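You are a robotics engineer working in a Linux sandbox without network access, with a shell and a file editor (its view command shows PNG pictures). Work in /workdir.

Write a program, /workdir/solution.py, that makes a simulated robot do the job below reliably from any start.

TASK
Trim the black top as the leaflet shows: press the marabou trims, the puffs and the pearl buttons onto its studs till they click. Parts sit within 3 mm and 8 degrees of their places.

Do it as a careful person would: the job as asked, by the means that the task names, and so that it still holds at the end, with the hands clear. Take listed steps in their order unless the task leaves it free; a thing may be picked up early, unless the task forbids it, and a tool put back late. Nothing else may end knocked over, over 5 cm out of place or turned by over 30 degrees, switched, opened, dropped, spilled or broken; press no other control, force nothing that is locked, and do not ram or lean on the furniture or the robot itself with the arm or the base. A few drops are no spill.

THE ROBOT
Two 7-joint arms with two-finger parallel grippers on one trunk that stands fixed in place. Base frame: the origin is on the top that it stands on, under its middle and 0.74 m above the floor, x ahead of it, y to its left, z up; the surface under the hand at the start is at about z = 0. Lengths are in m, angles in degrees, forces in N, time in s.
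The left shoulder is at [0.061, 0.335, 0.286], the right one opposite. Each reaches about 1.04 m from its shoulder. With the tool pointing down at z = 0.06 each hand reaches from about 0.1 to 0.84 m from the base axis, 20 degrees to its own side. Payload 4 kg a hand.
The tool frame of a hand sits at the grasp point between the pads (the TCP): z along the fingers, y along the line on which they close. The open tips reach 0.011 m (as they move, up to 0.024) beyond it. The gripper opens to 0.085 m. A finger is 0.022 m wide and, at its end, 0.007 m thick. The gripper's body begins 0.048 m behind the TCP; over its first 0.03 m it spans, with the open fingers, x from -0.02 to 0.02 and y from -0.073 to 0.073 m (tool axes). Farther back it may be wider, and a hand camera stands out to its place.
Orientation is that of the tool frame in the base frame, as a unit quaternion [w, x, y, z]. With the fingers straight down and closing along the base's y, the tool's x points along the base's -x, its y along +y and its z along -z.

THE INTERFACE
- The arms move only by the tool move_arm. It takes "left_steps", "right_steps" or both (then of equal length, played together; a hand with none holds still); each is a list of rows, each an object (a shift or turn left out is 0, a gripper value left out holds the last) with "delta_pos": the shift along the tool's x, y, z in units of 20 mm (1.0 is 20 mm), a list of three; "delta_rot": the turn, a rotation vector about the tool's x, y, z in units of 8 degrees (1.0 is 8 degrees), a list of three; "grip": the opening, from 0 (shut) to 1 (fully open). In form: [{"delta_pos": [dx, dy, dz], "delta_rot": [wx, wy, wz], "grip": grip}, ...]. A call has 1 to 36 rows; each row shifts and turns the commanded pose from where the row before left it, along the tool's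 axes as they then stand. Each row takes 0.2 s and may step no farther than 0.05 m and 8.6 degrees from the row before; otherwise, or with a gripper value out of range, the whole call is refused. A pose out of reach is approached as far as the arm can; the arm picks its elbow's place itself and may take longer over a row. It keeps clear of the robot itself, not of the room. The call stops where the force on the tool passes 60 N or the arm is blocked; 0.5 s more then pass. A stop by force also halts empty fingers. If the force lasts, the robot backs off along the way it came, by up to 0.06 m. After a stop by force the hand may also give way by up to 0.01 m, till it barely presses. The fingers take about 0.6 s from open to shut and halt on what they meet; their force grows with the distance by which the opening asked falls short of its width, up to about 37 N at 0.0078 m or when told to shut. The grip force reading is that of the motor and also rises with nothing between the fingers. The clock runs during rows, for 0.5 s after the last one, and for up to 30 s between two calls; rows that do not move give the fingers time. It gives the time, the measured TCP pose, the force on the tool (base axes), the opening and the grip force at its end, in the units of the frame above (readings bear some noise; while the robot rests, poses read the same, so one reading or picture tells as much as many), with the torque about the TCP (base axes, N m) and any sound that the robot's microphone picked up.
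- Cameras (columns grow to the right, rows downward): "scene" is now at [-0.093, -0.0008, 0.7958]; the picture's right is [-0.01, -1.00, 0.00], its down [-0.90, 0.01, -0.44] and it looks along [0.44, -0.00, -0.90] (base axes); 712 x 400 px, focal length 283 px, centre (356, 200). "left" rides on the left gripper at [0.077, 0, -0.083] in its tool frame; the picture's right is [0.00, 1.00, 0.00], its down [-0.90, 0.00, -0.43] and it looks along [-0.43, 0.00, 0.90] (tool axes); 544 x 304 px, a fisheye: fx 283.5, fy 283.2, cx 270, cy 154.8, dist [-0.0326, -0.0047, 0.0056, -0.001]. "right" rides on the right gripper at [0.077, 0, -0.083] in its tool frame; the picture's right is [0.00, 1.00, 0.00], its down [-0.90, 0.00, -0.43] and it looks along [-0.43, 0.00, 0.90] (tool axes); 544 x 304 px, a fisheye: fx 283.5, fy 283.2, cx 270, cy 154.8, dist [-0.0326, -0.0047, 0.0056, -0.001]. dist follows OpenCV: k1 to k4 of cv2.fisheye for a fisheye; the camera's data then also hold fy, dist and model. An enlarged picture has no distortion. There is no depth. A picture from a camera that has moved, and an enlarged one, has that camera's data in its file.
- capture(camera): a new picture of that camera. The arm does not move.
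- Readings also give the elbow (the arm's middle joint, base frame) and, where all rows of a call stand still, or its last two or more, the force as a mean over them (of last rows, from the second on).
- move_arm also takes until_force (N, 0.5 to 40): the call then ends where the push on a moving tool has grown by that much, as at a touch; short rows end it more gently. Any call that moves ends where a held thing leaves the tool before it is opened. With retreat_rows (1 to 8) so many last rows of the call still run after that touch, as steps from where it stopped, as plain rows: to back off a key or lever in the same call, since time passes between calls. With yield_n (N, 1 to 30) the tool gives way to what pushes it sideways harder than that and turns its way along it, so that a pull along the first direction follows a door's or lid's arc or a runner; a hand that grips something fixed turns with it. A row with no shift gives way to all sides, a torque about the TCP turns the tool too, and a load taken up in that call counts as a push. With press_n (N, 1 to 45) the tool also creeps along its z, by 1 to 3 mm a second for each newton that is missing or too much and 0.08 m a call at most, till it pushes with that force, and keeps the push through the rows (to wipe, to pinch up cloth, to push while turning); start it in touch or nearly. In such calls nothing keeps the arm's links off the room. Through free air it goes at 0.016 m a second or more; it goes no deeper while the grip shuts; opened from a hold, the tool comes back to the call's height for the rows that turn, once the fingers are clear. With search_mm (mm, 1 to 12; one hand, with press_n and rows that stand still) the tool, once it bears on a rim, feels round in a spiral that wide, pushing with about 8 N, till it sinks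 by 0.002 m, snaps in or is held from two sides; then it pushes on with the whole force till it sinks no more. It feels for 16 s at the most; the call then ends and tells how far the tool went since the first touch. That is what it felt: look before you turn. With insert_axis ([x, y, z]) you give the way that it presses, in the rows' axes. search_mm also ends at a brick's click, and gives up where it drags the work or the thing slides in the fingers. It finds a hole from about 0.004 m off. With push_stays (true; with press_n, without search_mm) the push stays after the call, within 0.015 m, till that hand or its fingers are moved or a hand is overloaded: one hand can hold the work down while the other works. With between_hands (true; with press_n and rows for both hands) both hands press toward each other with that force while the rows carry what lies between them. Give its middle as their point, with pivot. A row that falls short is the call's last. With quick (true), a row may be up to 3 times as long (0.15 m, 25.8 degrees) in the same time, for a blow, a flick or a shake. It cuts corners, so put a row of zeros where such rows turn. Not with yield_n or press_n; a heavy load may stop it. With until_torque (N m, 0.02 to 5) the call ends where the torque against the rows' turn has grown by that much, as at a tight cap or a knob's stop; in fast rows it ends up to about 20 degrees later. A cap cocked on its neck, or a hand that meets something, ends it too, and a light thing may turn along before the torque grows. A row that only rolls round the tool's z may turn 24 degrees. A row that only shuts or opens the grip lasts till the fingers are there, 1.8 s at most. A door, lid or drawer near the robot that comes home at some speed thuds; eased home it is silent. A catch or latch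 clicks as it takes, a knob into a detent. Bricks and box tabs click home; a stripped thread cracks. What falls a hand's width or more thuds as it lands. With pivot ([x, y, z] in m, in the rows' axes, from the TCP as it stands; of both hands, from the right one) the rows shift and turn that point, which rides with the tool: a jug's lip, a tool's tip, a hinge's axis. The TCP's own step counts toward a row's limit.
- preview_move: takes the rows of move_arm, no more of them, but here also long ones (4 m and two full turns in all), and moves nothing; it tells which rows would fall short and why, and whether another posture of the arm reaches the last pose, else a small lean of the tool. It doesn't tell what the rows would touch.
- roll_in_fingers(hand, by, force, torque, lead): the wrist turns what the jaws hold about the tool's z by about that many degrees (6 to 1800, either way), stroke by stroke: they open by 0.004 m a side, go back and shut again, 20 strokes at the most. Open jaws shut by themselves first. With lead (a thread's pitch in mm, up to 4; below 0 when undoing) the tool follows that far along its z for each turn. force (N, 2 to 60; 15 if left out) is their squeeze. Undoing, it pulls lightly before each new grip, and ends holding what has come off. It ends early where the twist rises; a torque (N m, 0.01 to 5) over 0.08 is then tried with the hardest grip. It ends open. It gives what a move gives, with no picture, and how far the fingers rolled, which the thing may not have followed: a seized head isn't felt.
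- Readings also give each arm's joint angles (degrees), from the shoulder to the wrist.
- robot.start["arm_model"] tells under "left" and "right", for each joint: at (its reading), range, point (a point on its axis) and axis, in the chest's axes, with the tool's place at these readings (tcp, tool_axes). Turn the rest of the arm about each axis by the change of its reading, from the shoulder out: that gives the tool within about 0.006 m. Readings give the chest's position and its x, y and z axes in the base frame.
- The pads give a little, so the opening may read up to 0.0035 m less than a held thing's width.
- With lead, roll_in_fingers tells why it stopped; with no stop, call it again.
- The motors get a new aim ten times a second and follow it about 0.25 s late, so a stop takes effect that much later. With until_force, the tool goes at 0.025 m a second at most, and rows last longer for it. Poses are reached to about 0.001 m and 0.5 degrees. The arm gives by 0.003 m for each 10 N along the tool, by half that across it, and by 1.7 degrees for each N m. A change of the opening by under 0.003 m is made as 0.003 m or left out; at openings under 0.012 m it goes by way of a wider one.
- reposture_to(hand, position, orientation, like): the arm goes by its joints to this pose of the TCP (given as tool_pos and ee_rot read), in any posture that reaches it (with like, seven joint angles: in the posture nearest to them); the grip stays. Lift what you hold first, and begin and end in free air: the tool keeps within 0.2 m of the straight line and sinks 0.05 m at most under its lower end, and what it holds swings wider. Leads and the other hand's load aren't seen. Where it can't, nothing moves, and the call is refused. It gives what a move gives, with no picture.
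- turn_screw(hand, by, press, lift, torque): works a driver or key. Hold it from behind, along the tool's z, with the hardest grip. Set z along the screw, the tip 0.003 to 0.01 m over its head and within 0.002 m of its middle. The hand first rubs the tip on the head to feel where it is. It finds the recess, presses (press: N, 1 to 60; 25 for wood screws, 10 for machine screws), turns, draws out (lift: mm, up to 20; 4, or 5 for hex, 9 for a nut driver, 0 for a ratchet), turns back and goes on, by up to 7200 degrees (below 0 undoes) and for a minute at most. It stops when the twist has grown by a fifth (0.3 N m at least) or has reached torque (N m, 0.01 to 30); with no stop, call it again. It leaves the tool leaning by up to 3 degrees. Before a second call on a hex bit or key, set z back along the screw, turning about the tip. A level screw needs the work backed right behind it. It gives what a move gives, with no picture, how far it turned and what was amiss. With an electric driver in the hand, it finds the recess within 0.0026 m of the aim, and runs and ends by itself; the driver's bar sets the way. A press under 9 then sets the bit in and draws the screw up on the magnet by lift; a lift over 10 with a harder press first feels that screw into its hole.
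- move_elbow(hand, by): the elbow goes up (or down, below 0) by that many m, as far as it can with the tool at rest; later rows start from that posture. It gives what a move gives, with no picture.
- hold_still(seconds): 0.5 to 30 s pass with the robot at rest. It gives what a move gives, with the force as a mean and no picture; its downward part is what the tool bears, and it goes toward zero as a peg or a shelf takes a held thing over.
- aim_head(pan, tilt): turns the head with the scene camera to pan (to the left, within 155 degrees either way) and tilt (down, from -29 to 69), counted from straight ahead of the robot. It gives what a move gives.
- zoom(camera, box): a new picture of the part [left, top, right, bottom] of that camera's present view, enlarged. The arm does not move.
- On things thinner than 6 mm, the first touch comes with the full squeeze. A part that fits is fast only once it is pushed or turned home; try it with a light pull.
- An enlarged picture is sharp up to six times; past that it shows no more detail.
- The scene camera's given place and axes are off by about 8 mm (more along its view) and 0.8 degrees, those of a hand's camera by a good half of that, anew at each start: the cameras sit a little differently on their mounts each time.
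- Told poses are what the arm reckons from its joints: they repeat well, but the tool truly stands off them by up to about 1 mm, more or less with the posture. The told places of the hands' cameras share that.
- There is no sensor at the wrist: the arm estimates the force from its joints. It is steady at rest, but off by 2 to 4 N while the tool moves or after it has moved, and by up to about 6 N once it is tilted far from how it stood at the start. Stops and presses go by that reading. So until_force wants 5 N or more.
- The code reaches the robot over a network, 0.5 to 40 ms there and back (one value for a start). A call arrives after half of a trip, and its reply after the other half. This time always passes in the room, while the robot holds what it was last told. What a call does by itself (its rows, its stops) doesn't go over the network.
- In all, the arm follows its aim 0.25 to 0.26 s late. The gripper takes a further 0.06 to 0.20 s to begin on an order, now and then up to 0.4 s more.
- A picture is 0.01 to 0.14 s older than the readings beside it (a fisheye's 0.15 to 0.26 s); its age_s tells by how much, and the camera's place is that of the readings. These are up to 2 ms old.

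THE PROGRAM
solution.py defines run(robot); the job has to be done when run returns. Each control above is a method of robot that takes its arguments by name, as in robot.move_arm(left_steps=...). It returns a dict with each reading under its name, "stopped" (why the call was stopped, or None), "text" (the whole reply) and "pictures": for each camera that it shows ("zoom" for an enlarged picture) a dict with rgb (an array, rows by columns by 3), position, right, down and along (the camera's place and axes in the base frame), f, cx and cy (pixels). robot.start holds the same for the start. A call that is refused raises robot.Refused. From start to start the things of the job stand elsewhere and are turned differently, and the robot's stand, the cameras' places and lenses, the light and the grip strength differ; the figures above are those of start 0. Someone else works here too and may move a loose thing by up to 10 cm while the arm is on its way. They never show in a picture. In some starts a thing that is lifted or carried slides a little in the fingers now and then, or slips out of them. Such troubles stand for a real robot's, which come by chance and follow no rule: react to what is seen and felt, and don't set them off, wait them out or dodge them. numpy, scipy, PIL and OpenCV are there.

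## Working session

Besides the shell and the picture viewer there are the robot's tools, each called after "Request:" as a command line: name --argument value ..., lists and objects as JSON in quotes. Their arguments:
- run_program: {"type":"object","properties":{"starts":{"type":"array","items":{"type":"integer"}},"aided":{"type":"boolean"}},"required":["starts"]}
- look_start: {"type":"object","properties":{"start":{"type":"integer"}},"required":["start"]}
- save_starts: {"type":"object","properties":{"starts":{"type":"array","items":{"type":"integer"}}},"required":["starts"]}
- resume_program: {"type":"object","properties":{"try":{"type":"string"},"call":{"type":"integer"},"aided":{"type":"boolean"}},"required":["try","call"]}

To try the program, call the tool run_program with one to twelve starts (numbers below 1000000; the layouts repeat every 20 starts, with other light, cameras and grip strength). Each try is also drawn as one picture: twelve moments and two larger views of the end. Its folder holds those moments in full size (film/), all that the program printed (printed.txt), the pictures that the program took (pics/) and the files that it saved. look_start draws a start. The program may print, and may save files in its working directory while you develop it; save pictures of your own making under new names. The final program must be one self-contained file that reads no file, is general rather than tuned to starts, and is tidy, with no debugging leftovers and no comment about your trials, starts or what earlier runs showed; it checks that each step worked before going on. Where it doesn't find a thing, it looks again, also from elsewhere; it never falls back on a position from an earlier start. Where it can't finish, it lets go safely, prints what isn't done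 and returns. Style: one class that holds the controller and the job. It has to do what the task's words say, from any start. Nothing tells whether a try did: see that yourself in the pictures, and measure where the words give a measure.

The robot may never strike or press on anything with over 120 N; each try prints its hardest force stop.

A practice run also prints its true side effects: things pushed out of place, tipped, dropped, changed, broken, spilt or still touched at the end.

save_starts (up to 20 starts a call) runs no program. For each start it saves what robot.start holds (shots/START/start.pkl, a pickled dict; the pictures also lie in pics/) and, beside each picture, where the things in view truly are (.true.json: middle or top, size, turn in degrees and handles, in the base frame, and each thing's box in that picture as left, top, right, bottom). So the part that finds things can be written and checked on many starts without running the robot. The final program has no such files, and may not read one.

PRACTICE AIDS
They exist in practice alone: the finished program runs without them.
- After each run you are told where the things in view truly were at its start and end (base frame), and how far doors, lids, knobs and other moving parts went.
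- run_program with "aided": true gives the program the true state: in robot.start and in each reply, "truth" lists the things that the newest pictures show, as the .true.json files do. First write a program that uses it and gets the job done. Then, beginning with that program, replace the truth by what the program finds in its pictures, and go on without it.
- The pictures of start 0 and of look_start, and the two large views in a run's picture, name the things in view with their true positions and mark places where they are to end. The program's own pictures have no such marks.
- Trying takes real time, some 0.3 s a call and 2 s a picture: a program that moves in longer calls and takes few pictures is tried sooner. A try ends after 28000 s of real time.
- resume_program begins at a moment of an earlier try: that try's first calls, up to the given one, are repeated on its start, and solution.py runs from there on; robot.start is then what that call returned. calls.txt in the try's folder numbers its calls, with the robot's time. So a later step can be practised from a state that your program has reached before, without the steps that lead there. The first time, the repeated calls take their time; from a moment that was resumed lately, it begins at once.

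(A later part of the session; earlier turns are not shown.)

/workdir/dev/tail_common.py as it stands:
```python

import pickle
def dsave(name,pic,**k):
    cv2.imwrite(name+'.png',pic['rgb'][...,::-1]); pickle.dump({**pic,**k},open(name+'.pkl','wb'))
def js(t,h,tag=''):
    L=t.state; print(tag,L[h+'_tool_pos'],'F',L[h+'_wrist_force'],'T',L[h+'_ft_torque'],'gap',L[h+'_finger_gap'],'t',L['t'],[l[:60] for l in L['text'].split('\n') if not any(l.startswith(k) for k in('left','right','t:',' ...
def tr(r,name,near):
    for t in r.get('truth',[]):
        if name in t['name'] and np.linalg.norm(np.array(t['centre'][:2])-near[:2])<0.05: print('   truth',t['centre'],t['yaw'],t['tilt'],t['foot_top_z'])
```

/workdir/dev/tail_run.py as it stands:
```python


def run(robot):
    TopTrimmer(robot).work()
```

View /workdir/v/a.png

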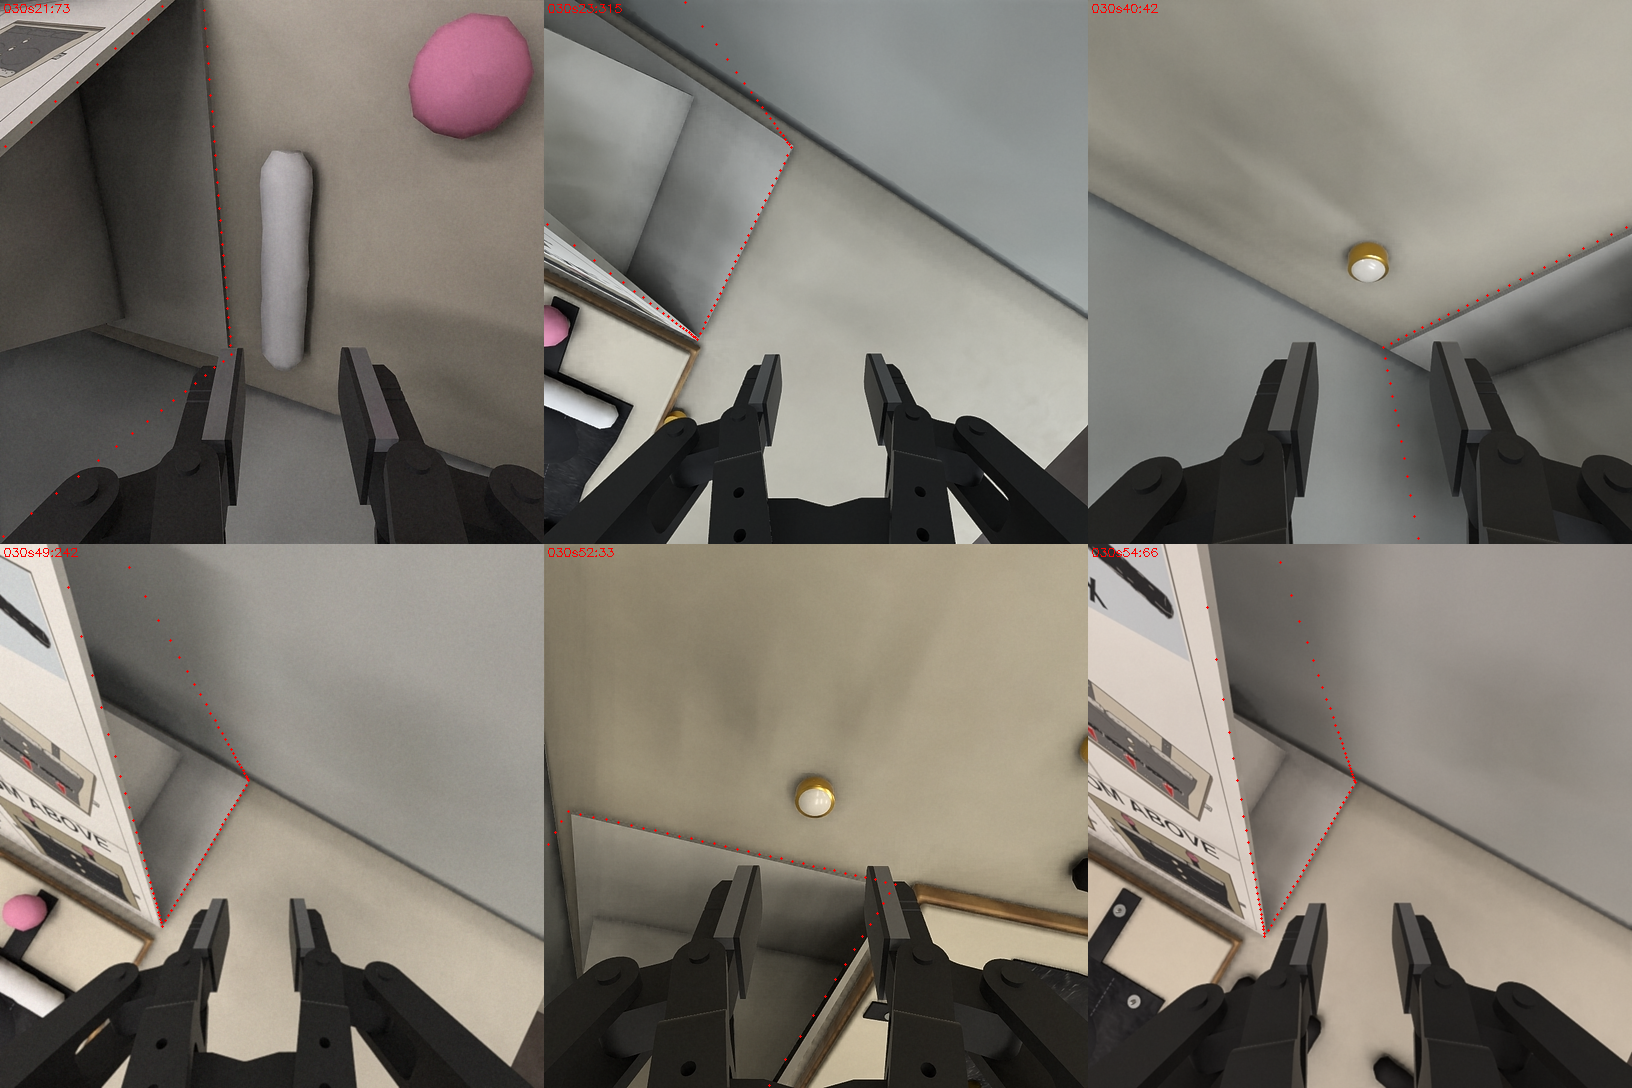

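```bash
cd /workdir; ls; wc -l src/* solution.py; cmp solution.py dev/final_v6.py && echo same; cat dev/build.sh
```

```text
__pycache__
dev
pics
runs
shots
solution.py
src
start0
v
   155 src/0_head.py
   143 src/1_kin.py
   136 src/2_move.py
   199 src/3_see.py
   333 src/4_parts.py
   185 src/5_plan.py
   232 src/6_hand.py
   264 src/7_stray.py
    73 src/8_job.py
  1724 solution.py
  3444 total
same
#!/bin/sh
# build.sh [tail]: solution.py from src (+ logging and an experiment tail); no argument = the final program
cd /workdir
if [ -n "$1" ]; then cat src/*.py dev/tail_common.py dev/aid_7.py $1 > solution.py; else cat src/*.py dev/tail_run.py > solution.py; fi
python3 -m py_compile solution.py
```

```bash
cd /workdir; cat src/0_head* src/1_kin* src/5_plan*
```

```text
"""Trims the black top: buttons, white trims, black trims and puffs, in the leaflet's order."""
import itertools
import re
from dataclasses import dataclass, replace
from types import SimpleNamespace

import cv2
import numpy as np
from scipy import ndimage
from scipy.optimize import least_squares
from scipy.spatial.transform import Rotation

HANDS = ("left", "right")
UP = np.array([0.0, 0.0, 1.0])

# The kit. The board's frame lies in the middle of the studs, x toward the straps.
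ROW = (-0.155, -0.079, -0.038, 0.038, 0.079, 0.155)
STUDS = np.array([(0.0735, y) for y in ROW] + [(-0.1097, y) for y in ROW]
                 + [(0.0235, 0), (-0.0196, 0), (-0.0627, 0), (0.1385, -0.095), (0.1385, 0.095)])
PLACES = {"button": [(0.0235, 0), (-0.0196, 0), (-0.0627, 0)],
          "white trim": [(0.0735, -0.117), (0.0735, 0), (0.0735, 0.117)],
          "black trim": [(-0.1097, 0.117), (-0.1097, 0), (-0.1097, -0.117)],
          "puff": [(0.1385, -0.095), (0.1385, 0.095)]}
SEAT_Z = 0.0237  # the foot of a part that sits on its stud before it clicks
STUD_Z = 0.0225
STUD_RADIUS = 0.0065
TOP_MIDDLE, TOP_HALF = np.array([-0.018, 0.0]), np.array([0.105, 0.175])

BOARD_MIDDLE, BOARD_HALF = np.array([0.015, 0.0]), np.array([0.149, 0.204])
BOARD_Z = 0.0215
BASE_MIDDLE, BASE_HALF = np.array([0.015, 0.0, 0.006]), np.array([0.154, 0.2095, 0.006])
CUP_MIDDLE, CUP_HALF = np.array([0.012, 0.089, BOARD_Z]), np.array([0.041, 0.059, 0.0135])
BRACKET_MIDDLE, BRACKET_HALF = np.array([-0.003, 0.218, 0.003]), np.array([0.013, 0.014, 0.004])
TABLE_FRONT, TABLE_RIGHT = -0.42, -0.6
LEAFLET_FOOT, LEAFLET_RIDGE = np.array([0.0965, 0.21, 0.0]), np.array([0.055, 0.21, 0.265])

# Each kind of part. half: half its length between the round ends; outline: rings of (radius, height); waist: the
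# height at which it is widest; spare: how far the finger tips stay above its foot; carry: the height at which it is
# carried; cover: the least share of its outline that has its colour. For a round part that has toppled, tilts: those
# at which it rests on its side; body and cap: the rings that have its colour and those that don't; leans: the hand's
# leans before and after turning it.
TRIM = SimpleNamespace(
    half=0.045, radius=0.011, waist=0.008, spare=0.0035, carry=0.048, cover=0.6,
    outline=((0.009, 0.001), (0.011, 0.006), (0.011, 0.011), (0.008, 0.016), (0.003, 0.019)))
BUTTON = SimpleNamespace(
    half=0.0, radius=0.01, waist=0.005, spare=0.002, carry=0.046, cover=0.1,
    outline=((0.0096, 0.0), (0.0096, 0.0095), (0.004, 0.013)),
    body=((0.0098, 0.0), (0.0098, 0.0095)), cap=((0.008, 0.0095), (0.006, 0.0118), (0.002, 0.013)),
    tilts=(90,), leans=((40, 40), (30, 50), (50, 30), (20, 60)))
PUFF = SimpleNamespace(
    half=0.0, radius=0.017, waist=0.012, spare=0.005, carry=0.057, cover=0.5,
    outline=((0.011, 0.001), (0.016, 0.007), (0.017, 0.013), (0.015, 0.02), (0.01, 0.026), (0.004, 0.028)),
    body=((0.011, 0.002), (0.016, 0.007), (0.0175, 0.014), (0.015, 0.021), (0.01, 0.026), (0.004, 0.028)),
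    cap=((0.01, 0.0), (0.01, 0.002)),
    tilts=(45, 90, 135), leans=((45, 45), (35, 55), (55, 35), (25, 65), (38, 38)))
KINDS = {"button": BUTTON, "white trim": TRIM, "black trim": TRIM, "puff": PUFF}
# Weights of log red, green and blue by which each kind stands out from the table by about 4.
CONTRAST = {"button": (6, 0, -6), "white trim": (-32, 0, 32), "black trim": (-1, -1, -1), "puff": (12, -12, 0)}

# The robot.
MAST = (((0, 0, 0), (0, 0, 0.03), 0.058), ((0, 0, 0), (0, 0, 0.3), 0.04), ((-0.02, 0, 0.3), (-0.12, 0, 0.8), 0.06))
PLATE_MIDDLE, PLATE_HALF = np.array([0.02, 0.0, 0.098]), np.array([0.052, 0.027, 0.012])
FULL_GAP = 0.085
TIP = 0.024
WIDE = (-0.7, -0.55, 0.7, 0.3)
CLOSE = (-0.53, -0.55, 0.53, 0.53)
HAND_CAMERA = np.array([0.077, 0.0, -0.083])
HOVER = 0.075
RELEASE = 0.008
KEEP = 0.02
JOINT_MARGIN = np.radians([12, 6, 12, 3, 12, 6, 12])


@dataclass(eq=False)
class Part:
    """A part, or a place for one: the middle of its foot, its heading, how much of it was seen, and its tilt.

    The tilt (None if unknown) is about the part's length, or toward the heading for a round part.
    """
    kind: str
    pos: np.ndarray
    yaw: float = 0.0
    whole: float = 1.0
    tilt: float = 0.0

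    @property
    def on_side(self):
        return self.tilt not in (None, 0, 180)


def turn(axis, degrees):
    """Rotation matrix about the x, y or z axis."""
    return Rotation.from_euler(axis, degrees, degrees=True).as_matrix()


def pointing_down(yaw, pitch=0.0, roll=0.0):
    """Tool orientation; the hand's camera lies toward the heading `yaw`."""
    return turn("z", yaw) @ np.diag([1.0, -1.0, -1.0]) @ turn("y", pitch) @ turn("x", roll)


def drawn_back(pos, rot, distance):
    """A tool pose drawn back along the fingers, and raised if they lean far."""
    return pos - distance * rot[:, 2] + UP * distance * max(0.85 + rot[2, 2], 0), rot


def heading(vector):
    return np.degrees(np.arctan2(vector[1], vector[0]))


def wrap(angle, period=360.0):
    return (angle + period / 2) % period - period / 2


def to_segment(points, a, b):
    """Distance of each point from the segment a-b."""
    a, b = np.asarray(a, float), np.asarray(b, float)
    share = np.clip((points - a) @ (b - a) / max((b - a) @ (b - a), 1e-12), 0, 1)
    return np.linalg.norm(points - a - share[..., None] * (b - a), axis=-1)


def beyond(excess):
    """Distance from a box, given by how far each coordinate lies beyond the box's faces."""
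    return np.linalg.norm(np.maximum(excess, 0), axis=-1) + np.minimum(excess.max(axis=-1), 0)


def corners(middle, half):
    return middle + np.array(list(itertools.product((-1, 1), repeat=len(half)))) * half


def lattice(xs, ys, z=0.0):
    """A level grid of points."""
    return np.stack(np.meshgrid(xs, ys, [z], indexing="ij"), axis=-1)[:, :, 0]


class TopTrimmer:
    def __init__(self, robot):
        self.robot = robot
        self.state = robot.start
        self.arms = {hand: self.read_arm_model(hand) for hand in HANDS}
        self.mount = {camera: np.zeros(6) for camera in HANDS + ("scene",)}
        self.board = None
        self.room = None
        self.scene_view = None
        self.table_tint = {}
        self.parts = []
        self.places = []
        self.placed = []
        self.overview = []
        self.before = []
        self.misses = []
        self.patience = 0
        self.dropped = set()
        self.astray = False
        self.fast = False
        self.resting = {}

    # ------------------------------------------------------------------ kinematics

    def read_arm_model(self, hand):
        model = self.robot.start["arm_model"][hand]
        chest = np.array(self.robot.start["chest position"])
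        chest_axes = np.array(self.robot.start["chest axes"]).T
        axes = np.array(model["axis"]) @ chest_axes.T
        axes /= np.linalg.norm(axes, axis=1)[:, None]
        cross = np.array([np.cross(np.eye(3), axis) for axis in axes])
        points = np.array(model["point"]) @ chest_axes.T + chest
        tcp = chest_axes @ model["tcp"] + chest
        return SimpleNamespace(
            at=np.radians(model["at"]), limits=np.radians(model["range"]), axes=axes,
            cross=cross, cross2=cross @ cross, points=points, tcp=tcp,
            tool=chest_axes @ np.array(model["tool_axes"]).T,
            shoulder=np.r_[points[0, :2], points[1, 2]],
            upper=np.linalg.norm(points[3] - points[1]), fore=np.linalg.norm(points[5] - points[3]),
            wrist=np.linalg.norm(tcp - points[5]))

    def forward(self, hand, q):
        """Tool position and orientation, and the joints' points and axes."""
        arm = self.arms[hand]
        change = (q - arm.at)[:, None, None]
        turns = np.eye(3) + np.sin(change) * arm.cross + (1 - np.cos(change)) * arm.cross2
        rot, shift = np.eye(3), np.zeros(3)
        points, axes = np.empty((7, 3)), np.empty((7, 3))
        for i in range(7):
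            points[i], axes[i] = rot @ arm.points[i] + shift, rot @ arm.axes[i]
            rot = rot @ turns[i]
            shift = points[i] - rot @ arm.points[i]
        return rot @ arm.tcp + shift, rot @ arm.tool, points, axes

    def headroom(self, hand, q):
        """How far each joint is from its nearer limit."""
        limits = self.arms[hand].limits
        return np.minimum(q - limits[:, 0], limits[:, 1] - q)

    def follow(self, hand, q, pos, rot, margin, rounds=6):
        """The joints after the least motion from q to a nearby pose, or None if they don't keep their margin."""
        for _ in range(rounds):
            now, now_rot, points, axes = self.forward(hand, q)
            error = np.r_[pos - now, cv2.Rodrigues(rot @ now_rot.T)[0].ravel()]
            if np.linalg.norm(error) < 1e-3:
                return q if (self.headroom(hand, q) > margin).all() else None
            jacobian = np.vstack([np.cross(axes, now - points).T, axes.T])
            step = jacobian.T @ np.linalg.solve(jacobian @ jacobian.T + 1e-6 * np.eye(6), error)
            q = q + step * min(1.0, 0.3 / np.abs(step).max())
        return None

    def posture(self, hand, pos, rot):
        """Joints for a tool pose with the elbow up, or None if there are none."""
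        arm = self.arms[hand]
        reach = pos - arm.wrist * rot[:, 2] - arm.shoulder
        span = np.linalg.norm(reach)
        if not arm.upper - arm.fore + 0.1 < span < arm.upper + arm.fore - 0.012:
            return None
        bearing = np.arctan2(reach[1], reach[0])
        outward = np.array([np.cos(bearing), np.sin(bearing), 0.0])
        q = np.zeros(7)
        q[0] = bearing * arm.axes[0, 2]
        q[1] = np.arccos(reach[2] / span) - np.arccos(
            (arm.upper ** 2 + span ** 2 - arm.fore ** 2) / (2 * arm.upper * span))
        q[3] = np.arccos((span ** 2 - arm.upper ** 2 - arm.fore ** 2) / (2 * arm.upper * arm.fore))
        q[5] = np.pi - np.arctan2(rot[:, 2] @ outward, -rot[2, 2]) - q[1] - q[3]
        _, unrolled, _, axes = self.forward(hand, q)
        q[6] = np.arctan2(np.cross(unrolled[:, 0], rot[:, 0]) @ axes[6], unrolled[:, 0] @ rot[:, 0])
        return self.follow(hand, q, pos, rot, JOINT_MARGIN, rounds=14)

    def joints(self, hand):
        return np.radians(self.state[hand + "_joint angles"])

    def pose(self, hand):
        w, x, y, z = self.state[hand + "_ee_rot"]
        return np.array(self.state[hand + "_tool_pos"]), Rotation.from_quat([x, y, z, w]).as_matrix()

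    def gap(self, hand):
        return self.state[hand + "_finger_gap"]

    # ------------------------------------------------------------------ clearances

    @staticmethod
    def hand_balls(pos, rot, gap):
        """Balls (x, y, z, radius) that cover the gripper, its camera and the wrist."""
        half = gap / 2
        side = [(x, half + 0.004, z, 0.004) for x in (-0.007, 0.007) for z in (0.020, 0.011)]
        side += [(x, y, z, r) for x in (-0.007, 0.007) for y, z, r in (
            (half + 0.011, 0.0, 0.008), (half + 0.026, -0.02, 0.012), (0.052 + 0.12 * gap, -0.05, 0.013))]
        side += [(0, 0.046, -0.072, 0.022), (0.05, 0.022, -0.16, 0.028)]
        middle = [(0, 0, -0.07, 0.03), (0, 0, -0.10, 0.04), (0, 0, -0.13, 0.04), (0, 0, -0.17, 0.042),
                  (0, 0, -0.21, 0.042), (0.083, 0, -0.097, 0.028), (0.05, 0, -0.11, 0.025)]
        balls = np.array(side + [(x, -y, z, r) for x, y, z, r in side] + middle)
        balls[:, :3] = balls[:, :3] @ rot.T + pos
        return balls

    def arm_balls(self, hand, q):
        """Balls that cover the upper arm, and those that cover the forearm."""
        pos, _, points, _ = self.forward(hand, q)
        upper = np.linspace(np.r_[points[1], 0.06], np.r_[points[3], 0.06], 9)
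        fore = np.linspace(np.r_[points[3], 0.055], np.r_[points[5], 0.05], 7)
        wrist = np.r_[0.8 * points[5] + 0.2 * pos, 0.048]
        return upper, np.vstack([fore, wrist])

    def robot_balls(self, hand, q):
        """Balls that cover one arm in posture q."""
        return np.vstack([*self.arm_balls(hand, q), self.hand_balls(*self.forward(hand, q)[:2], self.gap(hand))])

    def leaflet_clearance(self, points):
        """Distance of each point from the leaflet, a wedge that leans back toward the wall."""
        x, y, yaw = self.room.leaflet
        local = (points - [x, y, 0.0]) @ turn("z", yaw)
        slope = LEAFLET_RIDGE - LEAFLET_FOOT * [-1, 1, 1]
        before = (local - LEAFLET_RIDGE) @ [-slope[2], 0, slope[0]] / np.linalg.norm(slope)
        return beyond(np.stack([np.abs(local[..., 1]) - LEAFLET_FOOT[1],
                                np.maximum(before, local[..., 2] - LEAFLET_RIDGE[2])], axis=-1))

    def room_clearance(self, points):
        """Distance of each point from the walls, the leaflet, the head's mast and the arms' bases."""
        room = self.room
        leaflet = self.leaflet_clearance(points)
        bases = [to_segment(points, arm.shoulder * [1, 1, 0], arm.shoulder) - 0.05 for arm in self.arms.values()]
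        mast = [to_segment(points, a, b) - radius for a, b, radius in MAST]
        mast.append(beyond(np.abs(points - PLATE_MIDDLE) - PLATE_HALF))
        return np.minimum.reduce([room.back - points[:, 0], room.left - points[:, 1], leaflet, *bases, *mast])

    def clearance(self, hand, q, gap, other):
        """The least room that an arm has in posture q; `other` are the other arm's balls."""
        pos, rot, _, _ = self.forward(hand, q)
        upper, fore = self.arm_balls(hand, q)
        gripper = self.hand_balls(pos, rot, gap)
        balls = np.vstack([upper[4:], fore, gripper])
        gaps = [(self.room_clearance(balls[:, :3]) - balls[:, 3]).min()]
        for ours, theirs, keep in ((balls, other, 0.03), (gripper, upper, 0.0)):
            apart = np.linalg.norm(ours[:, None, :3] - theirs[:, :3], axis=2) - ours[:, 3:] - theirs[:, 3]
            gaps.append(apart.min() - keep)
        return min(gaps)

    def nearer_hands(self, spot):
        return sorted(HANDS, key=lambda hand: np.linalg.norm(self.arms[hand].shoulder - spot))

    @staticmethod
    def other(hand):
        return HANDS[1 - HANDS.index(hand)]

    # ------------------------------------------------------------------ planning

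    def make_grasp(self, kind, pitch, roll, along, play):
        """A tool pose in a part's frame, with the camera toward its x and the finger tips just above its foot."""
        shape = KINDS[kind]
        rot = pointing_down(0, pitch, roll)
        gap = 2 * shape.radius + play
        spare = 0.0 if roll else max(shape.spare - abs(pitch) / 12000, 0.002)
        height = spare - (corners(UP * TIP, [0.011, gap / 2 + 0.007, 0]) @ rot[2]).min()
        pad = rot @ [-0.005 * np.clip(pitch / 25, -1, 1), 0, TIP - 0.004]
        across = (shape.waist - height - pad[2]) * rot[2, 1] / rot[1, 1] - pad[1]
        pos = np.array([along - pad[0], across, height])
        load = (self.outline(Part(kind, np.zeros(3)))[::3] - pos) @ rot
        middle = (UP * shape.waist - pos) @ rot
        firm = shape.half > 0 or (abs(middle[0]) < 0.009 and middle[2] < TIP + 0.0002)
        return SimpleNamespace(kind=kind, pos=pos, rot=rot, gap=gap, roll=roll, load=load, firm=firm)

    def grasps(self, kind, leans, rolls=None):
        """Groups of grasps with these pitches, the most upright first; with `rolls` they may be off centre, too."""
        trim = KINDS[kind].half > 0
        near, far = (0.025, 0.042) if trim else (0.005, 0.008)
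        offsets = (0, near, -near, far, -far) if rolls else (0,)
        for lean, roll in sorted(itertools.product(leans, rolls if rolls and trim else (0,)),
                                 key=lambda pair: pair[0] + 3 * pair[1]):
            plays = (0.008,) if roll else (0.03, 0.016, 0.008) if self.astray and not trim else (0.016, 0.008)
            for play in plays if lean + roll <= 55 else ():
                group = [self.make_grasp(kind, pitch, side, along, play)
                         for along, pitch, side in itertools.product(offsets, {lean, -lean}, {roll, -roll})]
                yield [grasp for grasp in group if grasp.firm]

    @staticmethod
    def tool_at(grasp, stop):
        """The tool's pose that holds a part at a stop (x, y, z, heading)."""
        facing = turn("z", stop[3])
        return stop[:3] + facing @ grasp.pos, facing @ grasp.rot

    def tamping_pose(self, grasp, stop):
        """The pose in which the shut finger tips rest on a part at a stop."""
        facing = turn("z", stop[3])
        tip = grasp.rot @ [np.clip(-grasp.rot[2, 0] / 5, -0.0095, 0.0095), 0, TIP]
        return stop[:3] + facing @ (UP * KINDS[grasp.kind].outline[-1][1] - tip), facing @ grasp.rot

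    def part_clearance(self, points, part):
        """Distance of each point from a part."""
        shape = KINDS[part.kind]
        reach = turn("z", part.yaw)[:, 0] * shape.half
        middle = part.pos + UP * shape.waist
        return to_segment(points, middle - reach, middle + reach) - shape.radius

    def obstacle_gaps(self, points, target):
        """Distance of each point from the board and the parts but the target."""
        local = self.to_board(points)
        folded = np.column_stack([local[:, 0], np.abs(local[:, 1]), local[:, 2]])
        board = np.column_stack([np.abs(local[:, :2] - BOARD_MIDDLE) - BOARD_HALF, local[:, 2] - BOARD_Z + 0.002])
        gaps = [beyond(board), beyond(np.abs(local - BASE_MIDDLE) - BASE_HALF),
                beyond(np.abs(folded - BRACKET_MIDDLE) - BRACKET_HALF),
                (np.linalg.norm((folded - CUP_MIDDLE) / CUP_HALF, axis=1) - 1) * 0.03 + 0.006]
        gaps += [self.part_clearance(points, part) for part in self.parts + self.placed if part is not target]
        return np.minimum.reduce(gaps)

    def fingers_fit(self, pose, gap, target):
        """Whether the hand in this pose keeps off the table, the board and the parts but the target."""
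        balls = self.hand_balls(*pose, gap)
        return (np.minimum(self.obstacle_gaps(balls[:, :3], target), balls[:, 2] + 0.004) - balls[:, 3]).min() > 0.0015

    def leeway(self, part, target):
        """How much bare table there is all round a part, if the target weren't there."""
        shape = KINDS[part.kind]
        spine = part.pos + UP * shape.waist + np.linspace(-1, 1, 7)[:, None] * turn("z", part.yaw)[:, 0] * shape.half
        gaps = np.minimum(self.obstacle_gaps(spine, target), self.room_clearance(spine))
        return (gaps.min() - shape.radius) * self.on_table(spine, 0.05).all()

    def stances(self, hand, grasp, part, gap, keep):
        """The ways in which a hand can be at a part or a place with this grasp: headings and postures."""
        found = []
        for yaw in part.yaw + np.arange(0, 360, 180 if KINDS[part.kind].half else 90 if part.on_side else 15):
            stop = np.r_[part.pos, yaw]
            pos, rot = self.tool_at(grasp, stop)
            failed = any(hand == miss[0] and np.linalg.norm(pos - miss[1]) < 0.006 and np.trace(rot.T @ miss[2]) > 2.98
                         for miss in self.misses)
            q = self.posture(hand, pos, rot) if not failed and self.fingers_fit((pos, rot), gap, part) else None
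            if q is None:
                continue
            room = self.clearance(hand, q, gap, self.resting[self.other(hand)])
            above = [(pos + UP * 0.04, rot)] + ([self.tamping_pose(grasp, stop)] if part in self.places else [])
            back = [drawn_back(pos, rot, share * HOVER) for share in (0.5, 1)]
            hover = self.trace(hand, q, back, gap, keep) if room >= keep else None
            if hover is not None and self.trace(hand, q, above, gap, keep) is not None:
                wound = -np.degrees(q[0] + q[6])
                found.append(SimpleNamespace(yaw=wound + wrap(yaw - wound), q=q, hover=hover,
                                             cost=abs(q[6]) / 3 + 20 * max(0.05 - room, 0)))
        return found

    def way(self, grasp, stops):
        """The tool's poses along straight legs between stops, without the first."""
        poses = []
        for a, b in zip(stops, stops[1:]):
            count = int(np.ceil(max(np.linalg.norm((b - a)[:3]) / 0.02, abs((b - a)[3]) / 6)))
            poses += [self.tool_at(grasp, stop) for stop in np.linspace(a, b, count + 1)[1:]]
        return poses

    def route(self, hand, q, grasp, start, end, keep):
        """The stops by which a held part gets from one stop up and over to above another, or None."""
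        height = max(KINDS[grasp.kind].carry, start[2] + 0.035)
        first, last = np.r_[start[:2], height], np.r_[end[:2], height]
        ring = first + 0.05 * np.array([turn("z", angle)[:, 0] for angle in range(0, 360, 20)])
        clear = ring[self.room_clearance(ring).argmax()] if self.room_clearance(first[None])[0] < 0.09 else first
        detours = [self.from_board(spot, height) for spot in itertools.product(
            (-0.2, -0.08, 0.05), (-0.42, -0.28, -0.14, 0, 0.14, 0.28, 0.42))]
        detours.sort(key=lambda spot: np.linalg.norm(spot - first) + np.linalg.norm(spot - last))
        for middle, out, shares in itertools.product(
                [(first + last) / 2] + detours[:8], [clear, first][:1 + (clear is not first)], ((0.5, 0.5), (0, 1))):
            stops = [start] + [np.r_[spot, start[3] + share * (end[3] - start[3])]
                               for spot, share in zip((first, out, middle, middle, last), (0, 0, *shares, 1))]
            if self.trace(hand, q, self.way(grasp, stops), 2 * KINDS[grasp.kind].radius, keep, grasp.load) is not None:
                return stops
        return None

    def transfer(self, hand, grasp, part, targets, keep):
        """A plan to take a part to one of these targets with this hand and grasp, or None."""
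        picks = self.stances(hand, grasp, part, grasp.gap, keep)
        for target in targets if picks else ():
            puts = self.stances(hand, grasp, target, 2 * KINDS[part.kind].radius + RELEASE, keep)
            pairs = [(pick, put) for pick, put in itertools.product(picks, puts)
                     if not part.on_side or abs(wrap(put.yaw - pick.yaw - target.yaw + part.yaw)) < 1]
            pairs.sort(key=lambda pair: pair[0].cost + pair[1].cost + abs(pair[0].yaw - pair[1].yaw) / 120)
            for pick, put in pairs[:2]:
                if self.route(hand, pick.q, grasp, np.r_[part.pos, pick.yaw], np.r_[target.pos, put.yaw], keep):
                    return SimpleNamespace(hand=hand, grasp=grasp, part=part, target=target, keep=keep,
                                           pick=pick, put=put)
        return None

    def best_transfer(self, parts, targets, keep, leans, rolls=None):
        """The most upright transfer of one of these parts, by the nearer hand if it can."""
        for grasps in self.grasps(parts[0].kind, leans, rolls):
            for rank, grasp, part in itertools.product((0, 1), grasps, parts):
                plan = self.transfer(self.nearer_hands(part.pos)[rank], grasp, part, targets, keep)
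                if plan:
                    return plan
        return None

    def free_spots(self, part):
        """Ways to lay a part on bare table well in reach: the near and roomy ones first."""
        spots = self.from_board(list(itertools.product(np.arange(-0.28, 0.19, 0.04), np.arange(-0.52, 0.53, 0.04))))
        reach = np.min([np.linalg.norm((spots - arm.shoulder)[:, :2], axis=1) for arm in self.arms.values()], axis=0)
        spots = spots[(reach > 0.27) & (reach < 0.65)]
        spots = spots[(self.room_clearance(spots) > 0.09) & self.on_table(spots, 0.09)]
        options = []
        for spot, unseen in zip(spots, self.out_of_sight(spots)):
            for swivel in (0, 45, -45, 90) if KINDS[part.kind].half or part.on_side else (0,):
                target = replace(part, pos=spot, yaw=part.yaw + swivel)
                room = self.leeway(target, part)
                if room > 0.02 and (swivel or np.linalg.norm(spot - part.pos) > 0.02):
                    options.append((np.linalg.norm(spot - part.pos) + 0.3 * unseen + 8 * max(0.045 - room, 0), target))
        return [target for _, target in sorted(options, key=lambda option: option[0])]

    def fetch_plan(self, parts, useful):
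        """A plan to put one of these parts on a free spot where it is `useful`, or None."""
        options = []
        for part in parts:
            targets = self.free_spots(part)
            others, self.parts = self.parts, [other for other in self.parts if other is not part]
            options.append((part, list(itertools.islice(filter(useful, targets), 24))[::3]))
            self.parts = others
        for (keep, rolls), (part, targets) in itertools.product(
                ((KEEP, (0, 14, 20)), (0.008, (0, 14, 20, 26)), (0.005, (26, 32))), options):
            plan = self.best_transfer([part], targets, keep, (0, 10, 17, 25, 35, 45), rolls) if targets else None
            if plan:
                return plan
        return None

    def make_plan(self, parts, place):
        """The most upright way to bring one of these parts to a place, by way of a free spot if need be; or None."""
        gap = 2 * KINDS[place.kind].radius + RELEASE
        for keep in (KEEP, 0.008):
            leans = [lean for lean in (0, 10, 17, 25) if any(
                self.stances(hand, grasp, place, gap, keep)
                for hand in HANDS for grasp in next(self.grasps(place.kind, [lean])))]
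            leans = leans[:2 if place.kind == "button" else 3]
            plan = leans and (self.best_transfer(parts, [place], keep, leans) or self.fetch_plan(
                parts, lambda part: self.best_transfer([part], [place], keep, leans)))
            if plan:
                return plan
        return None
```

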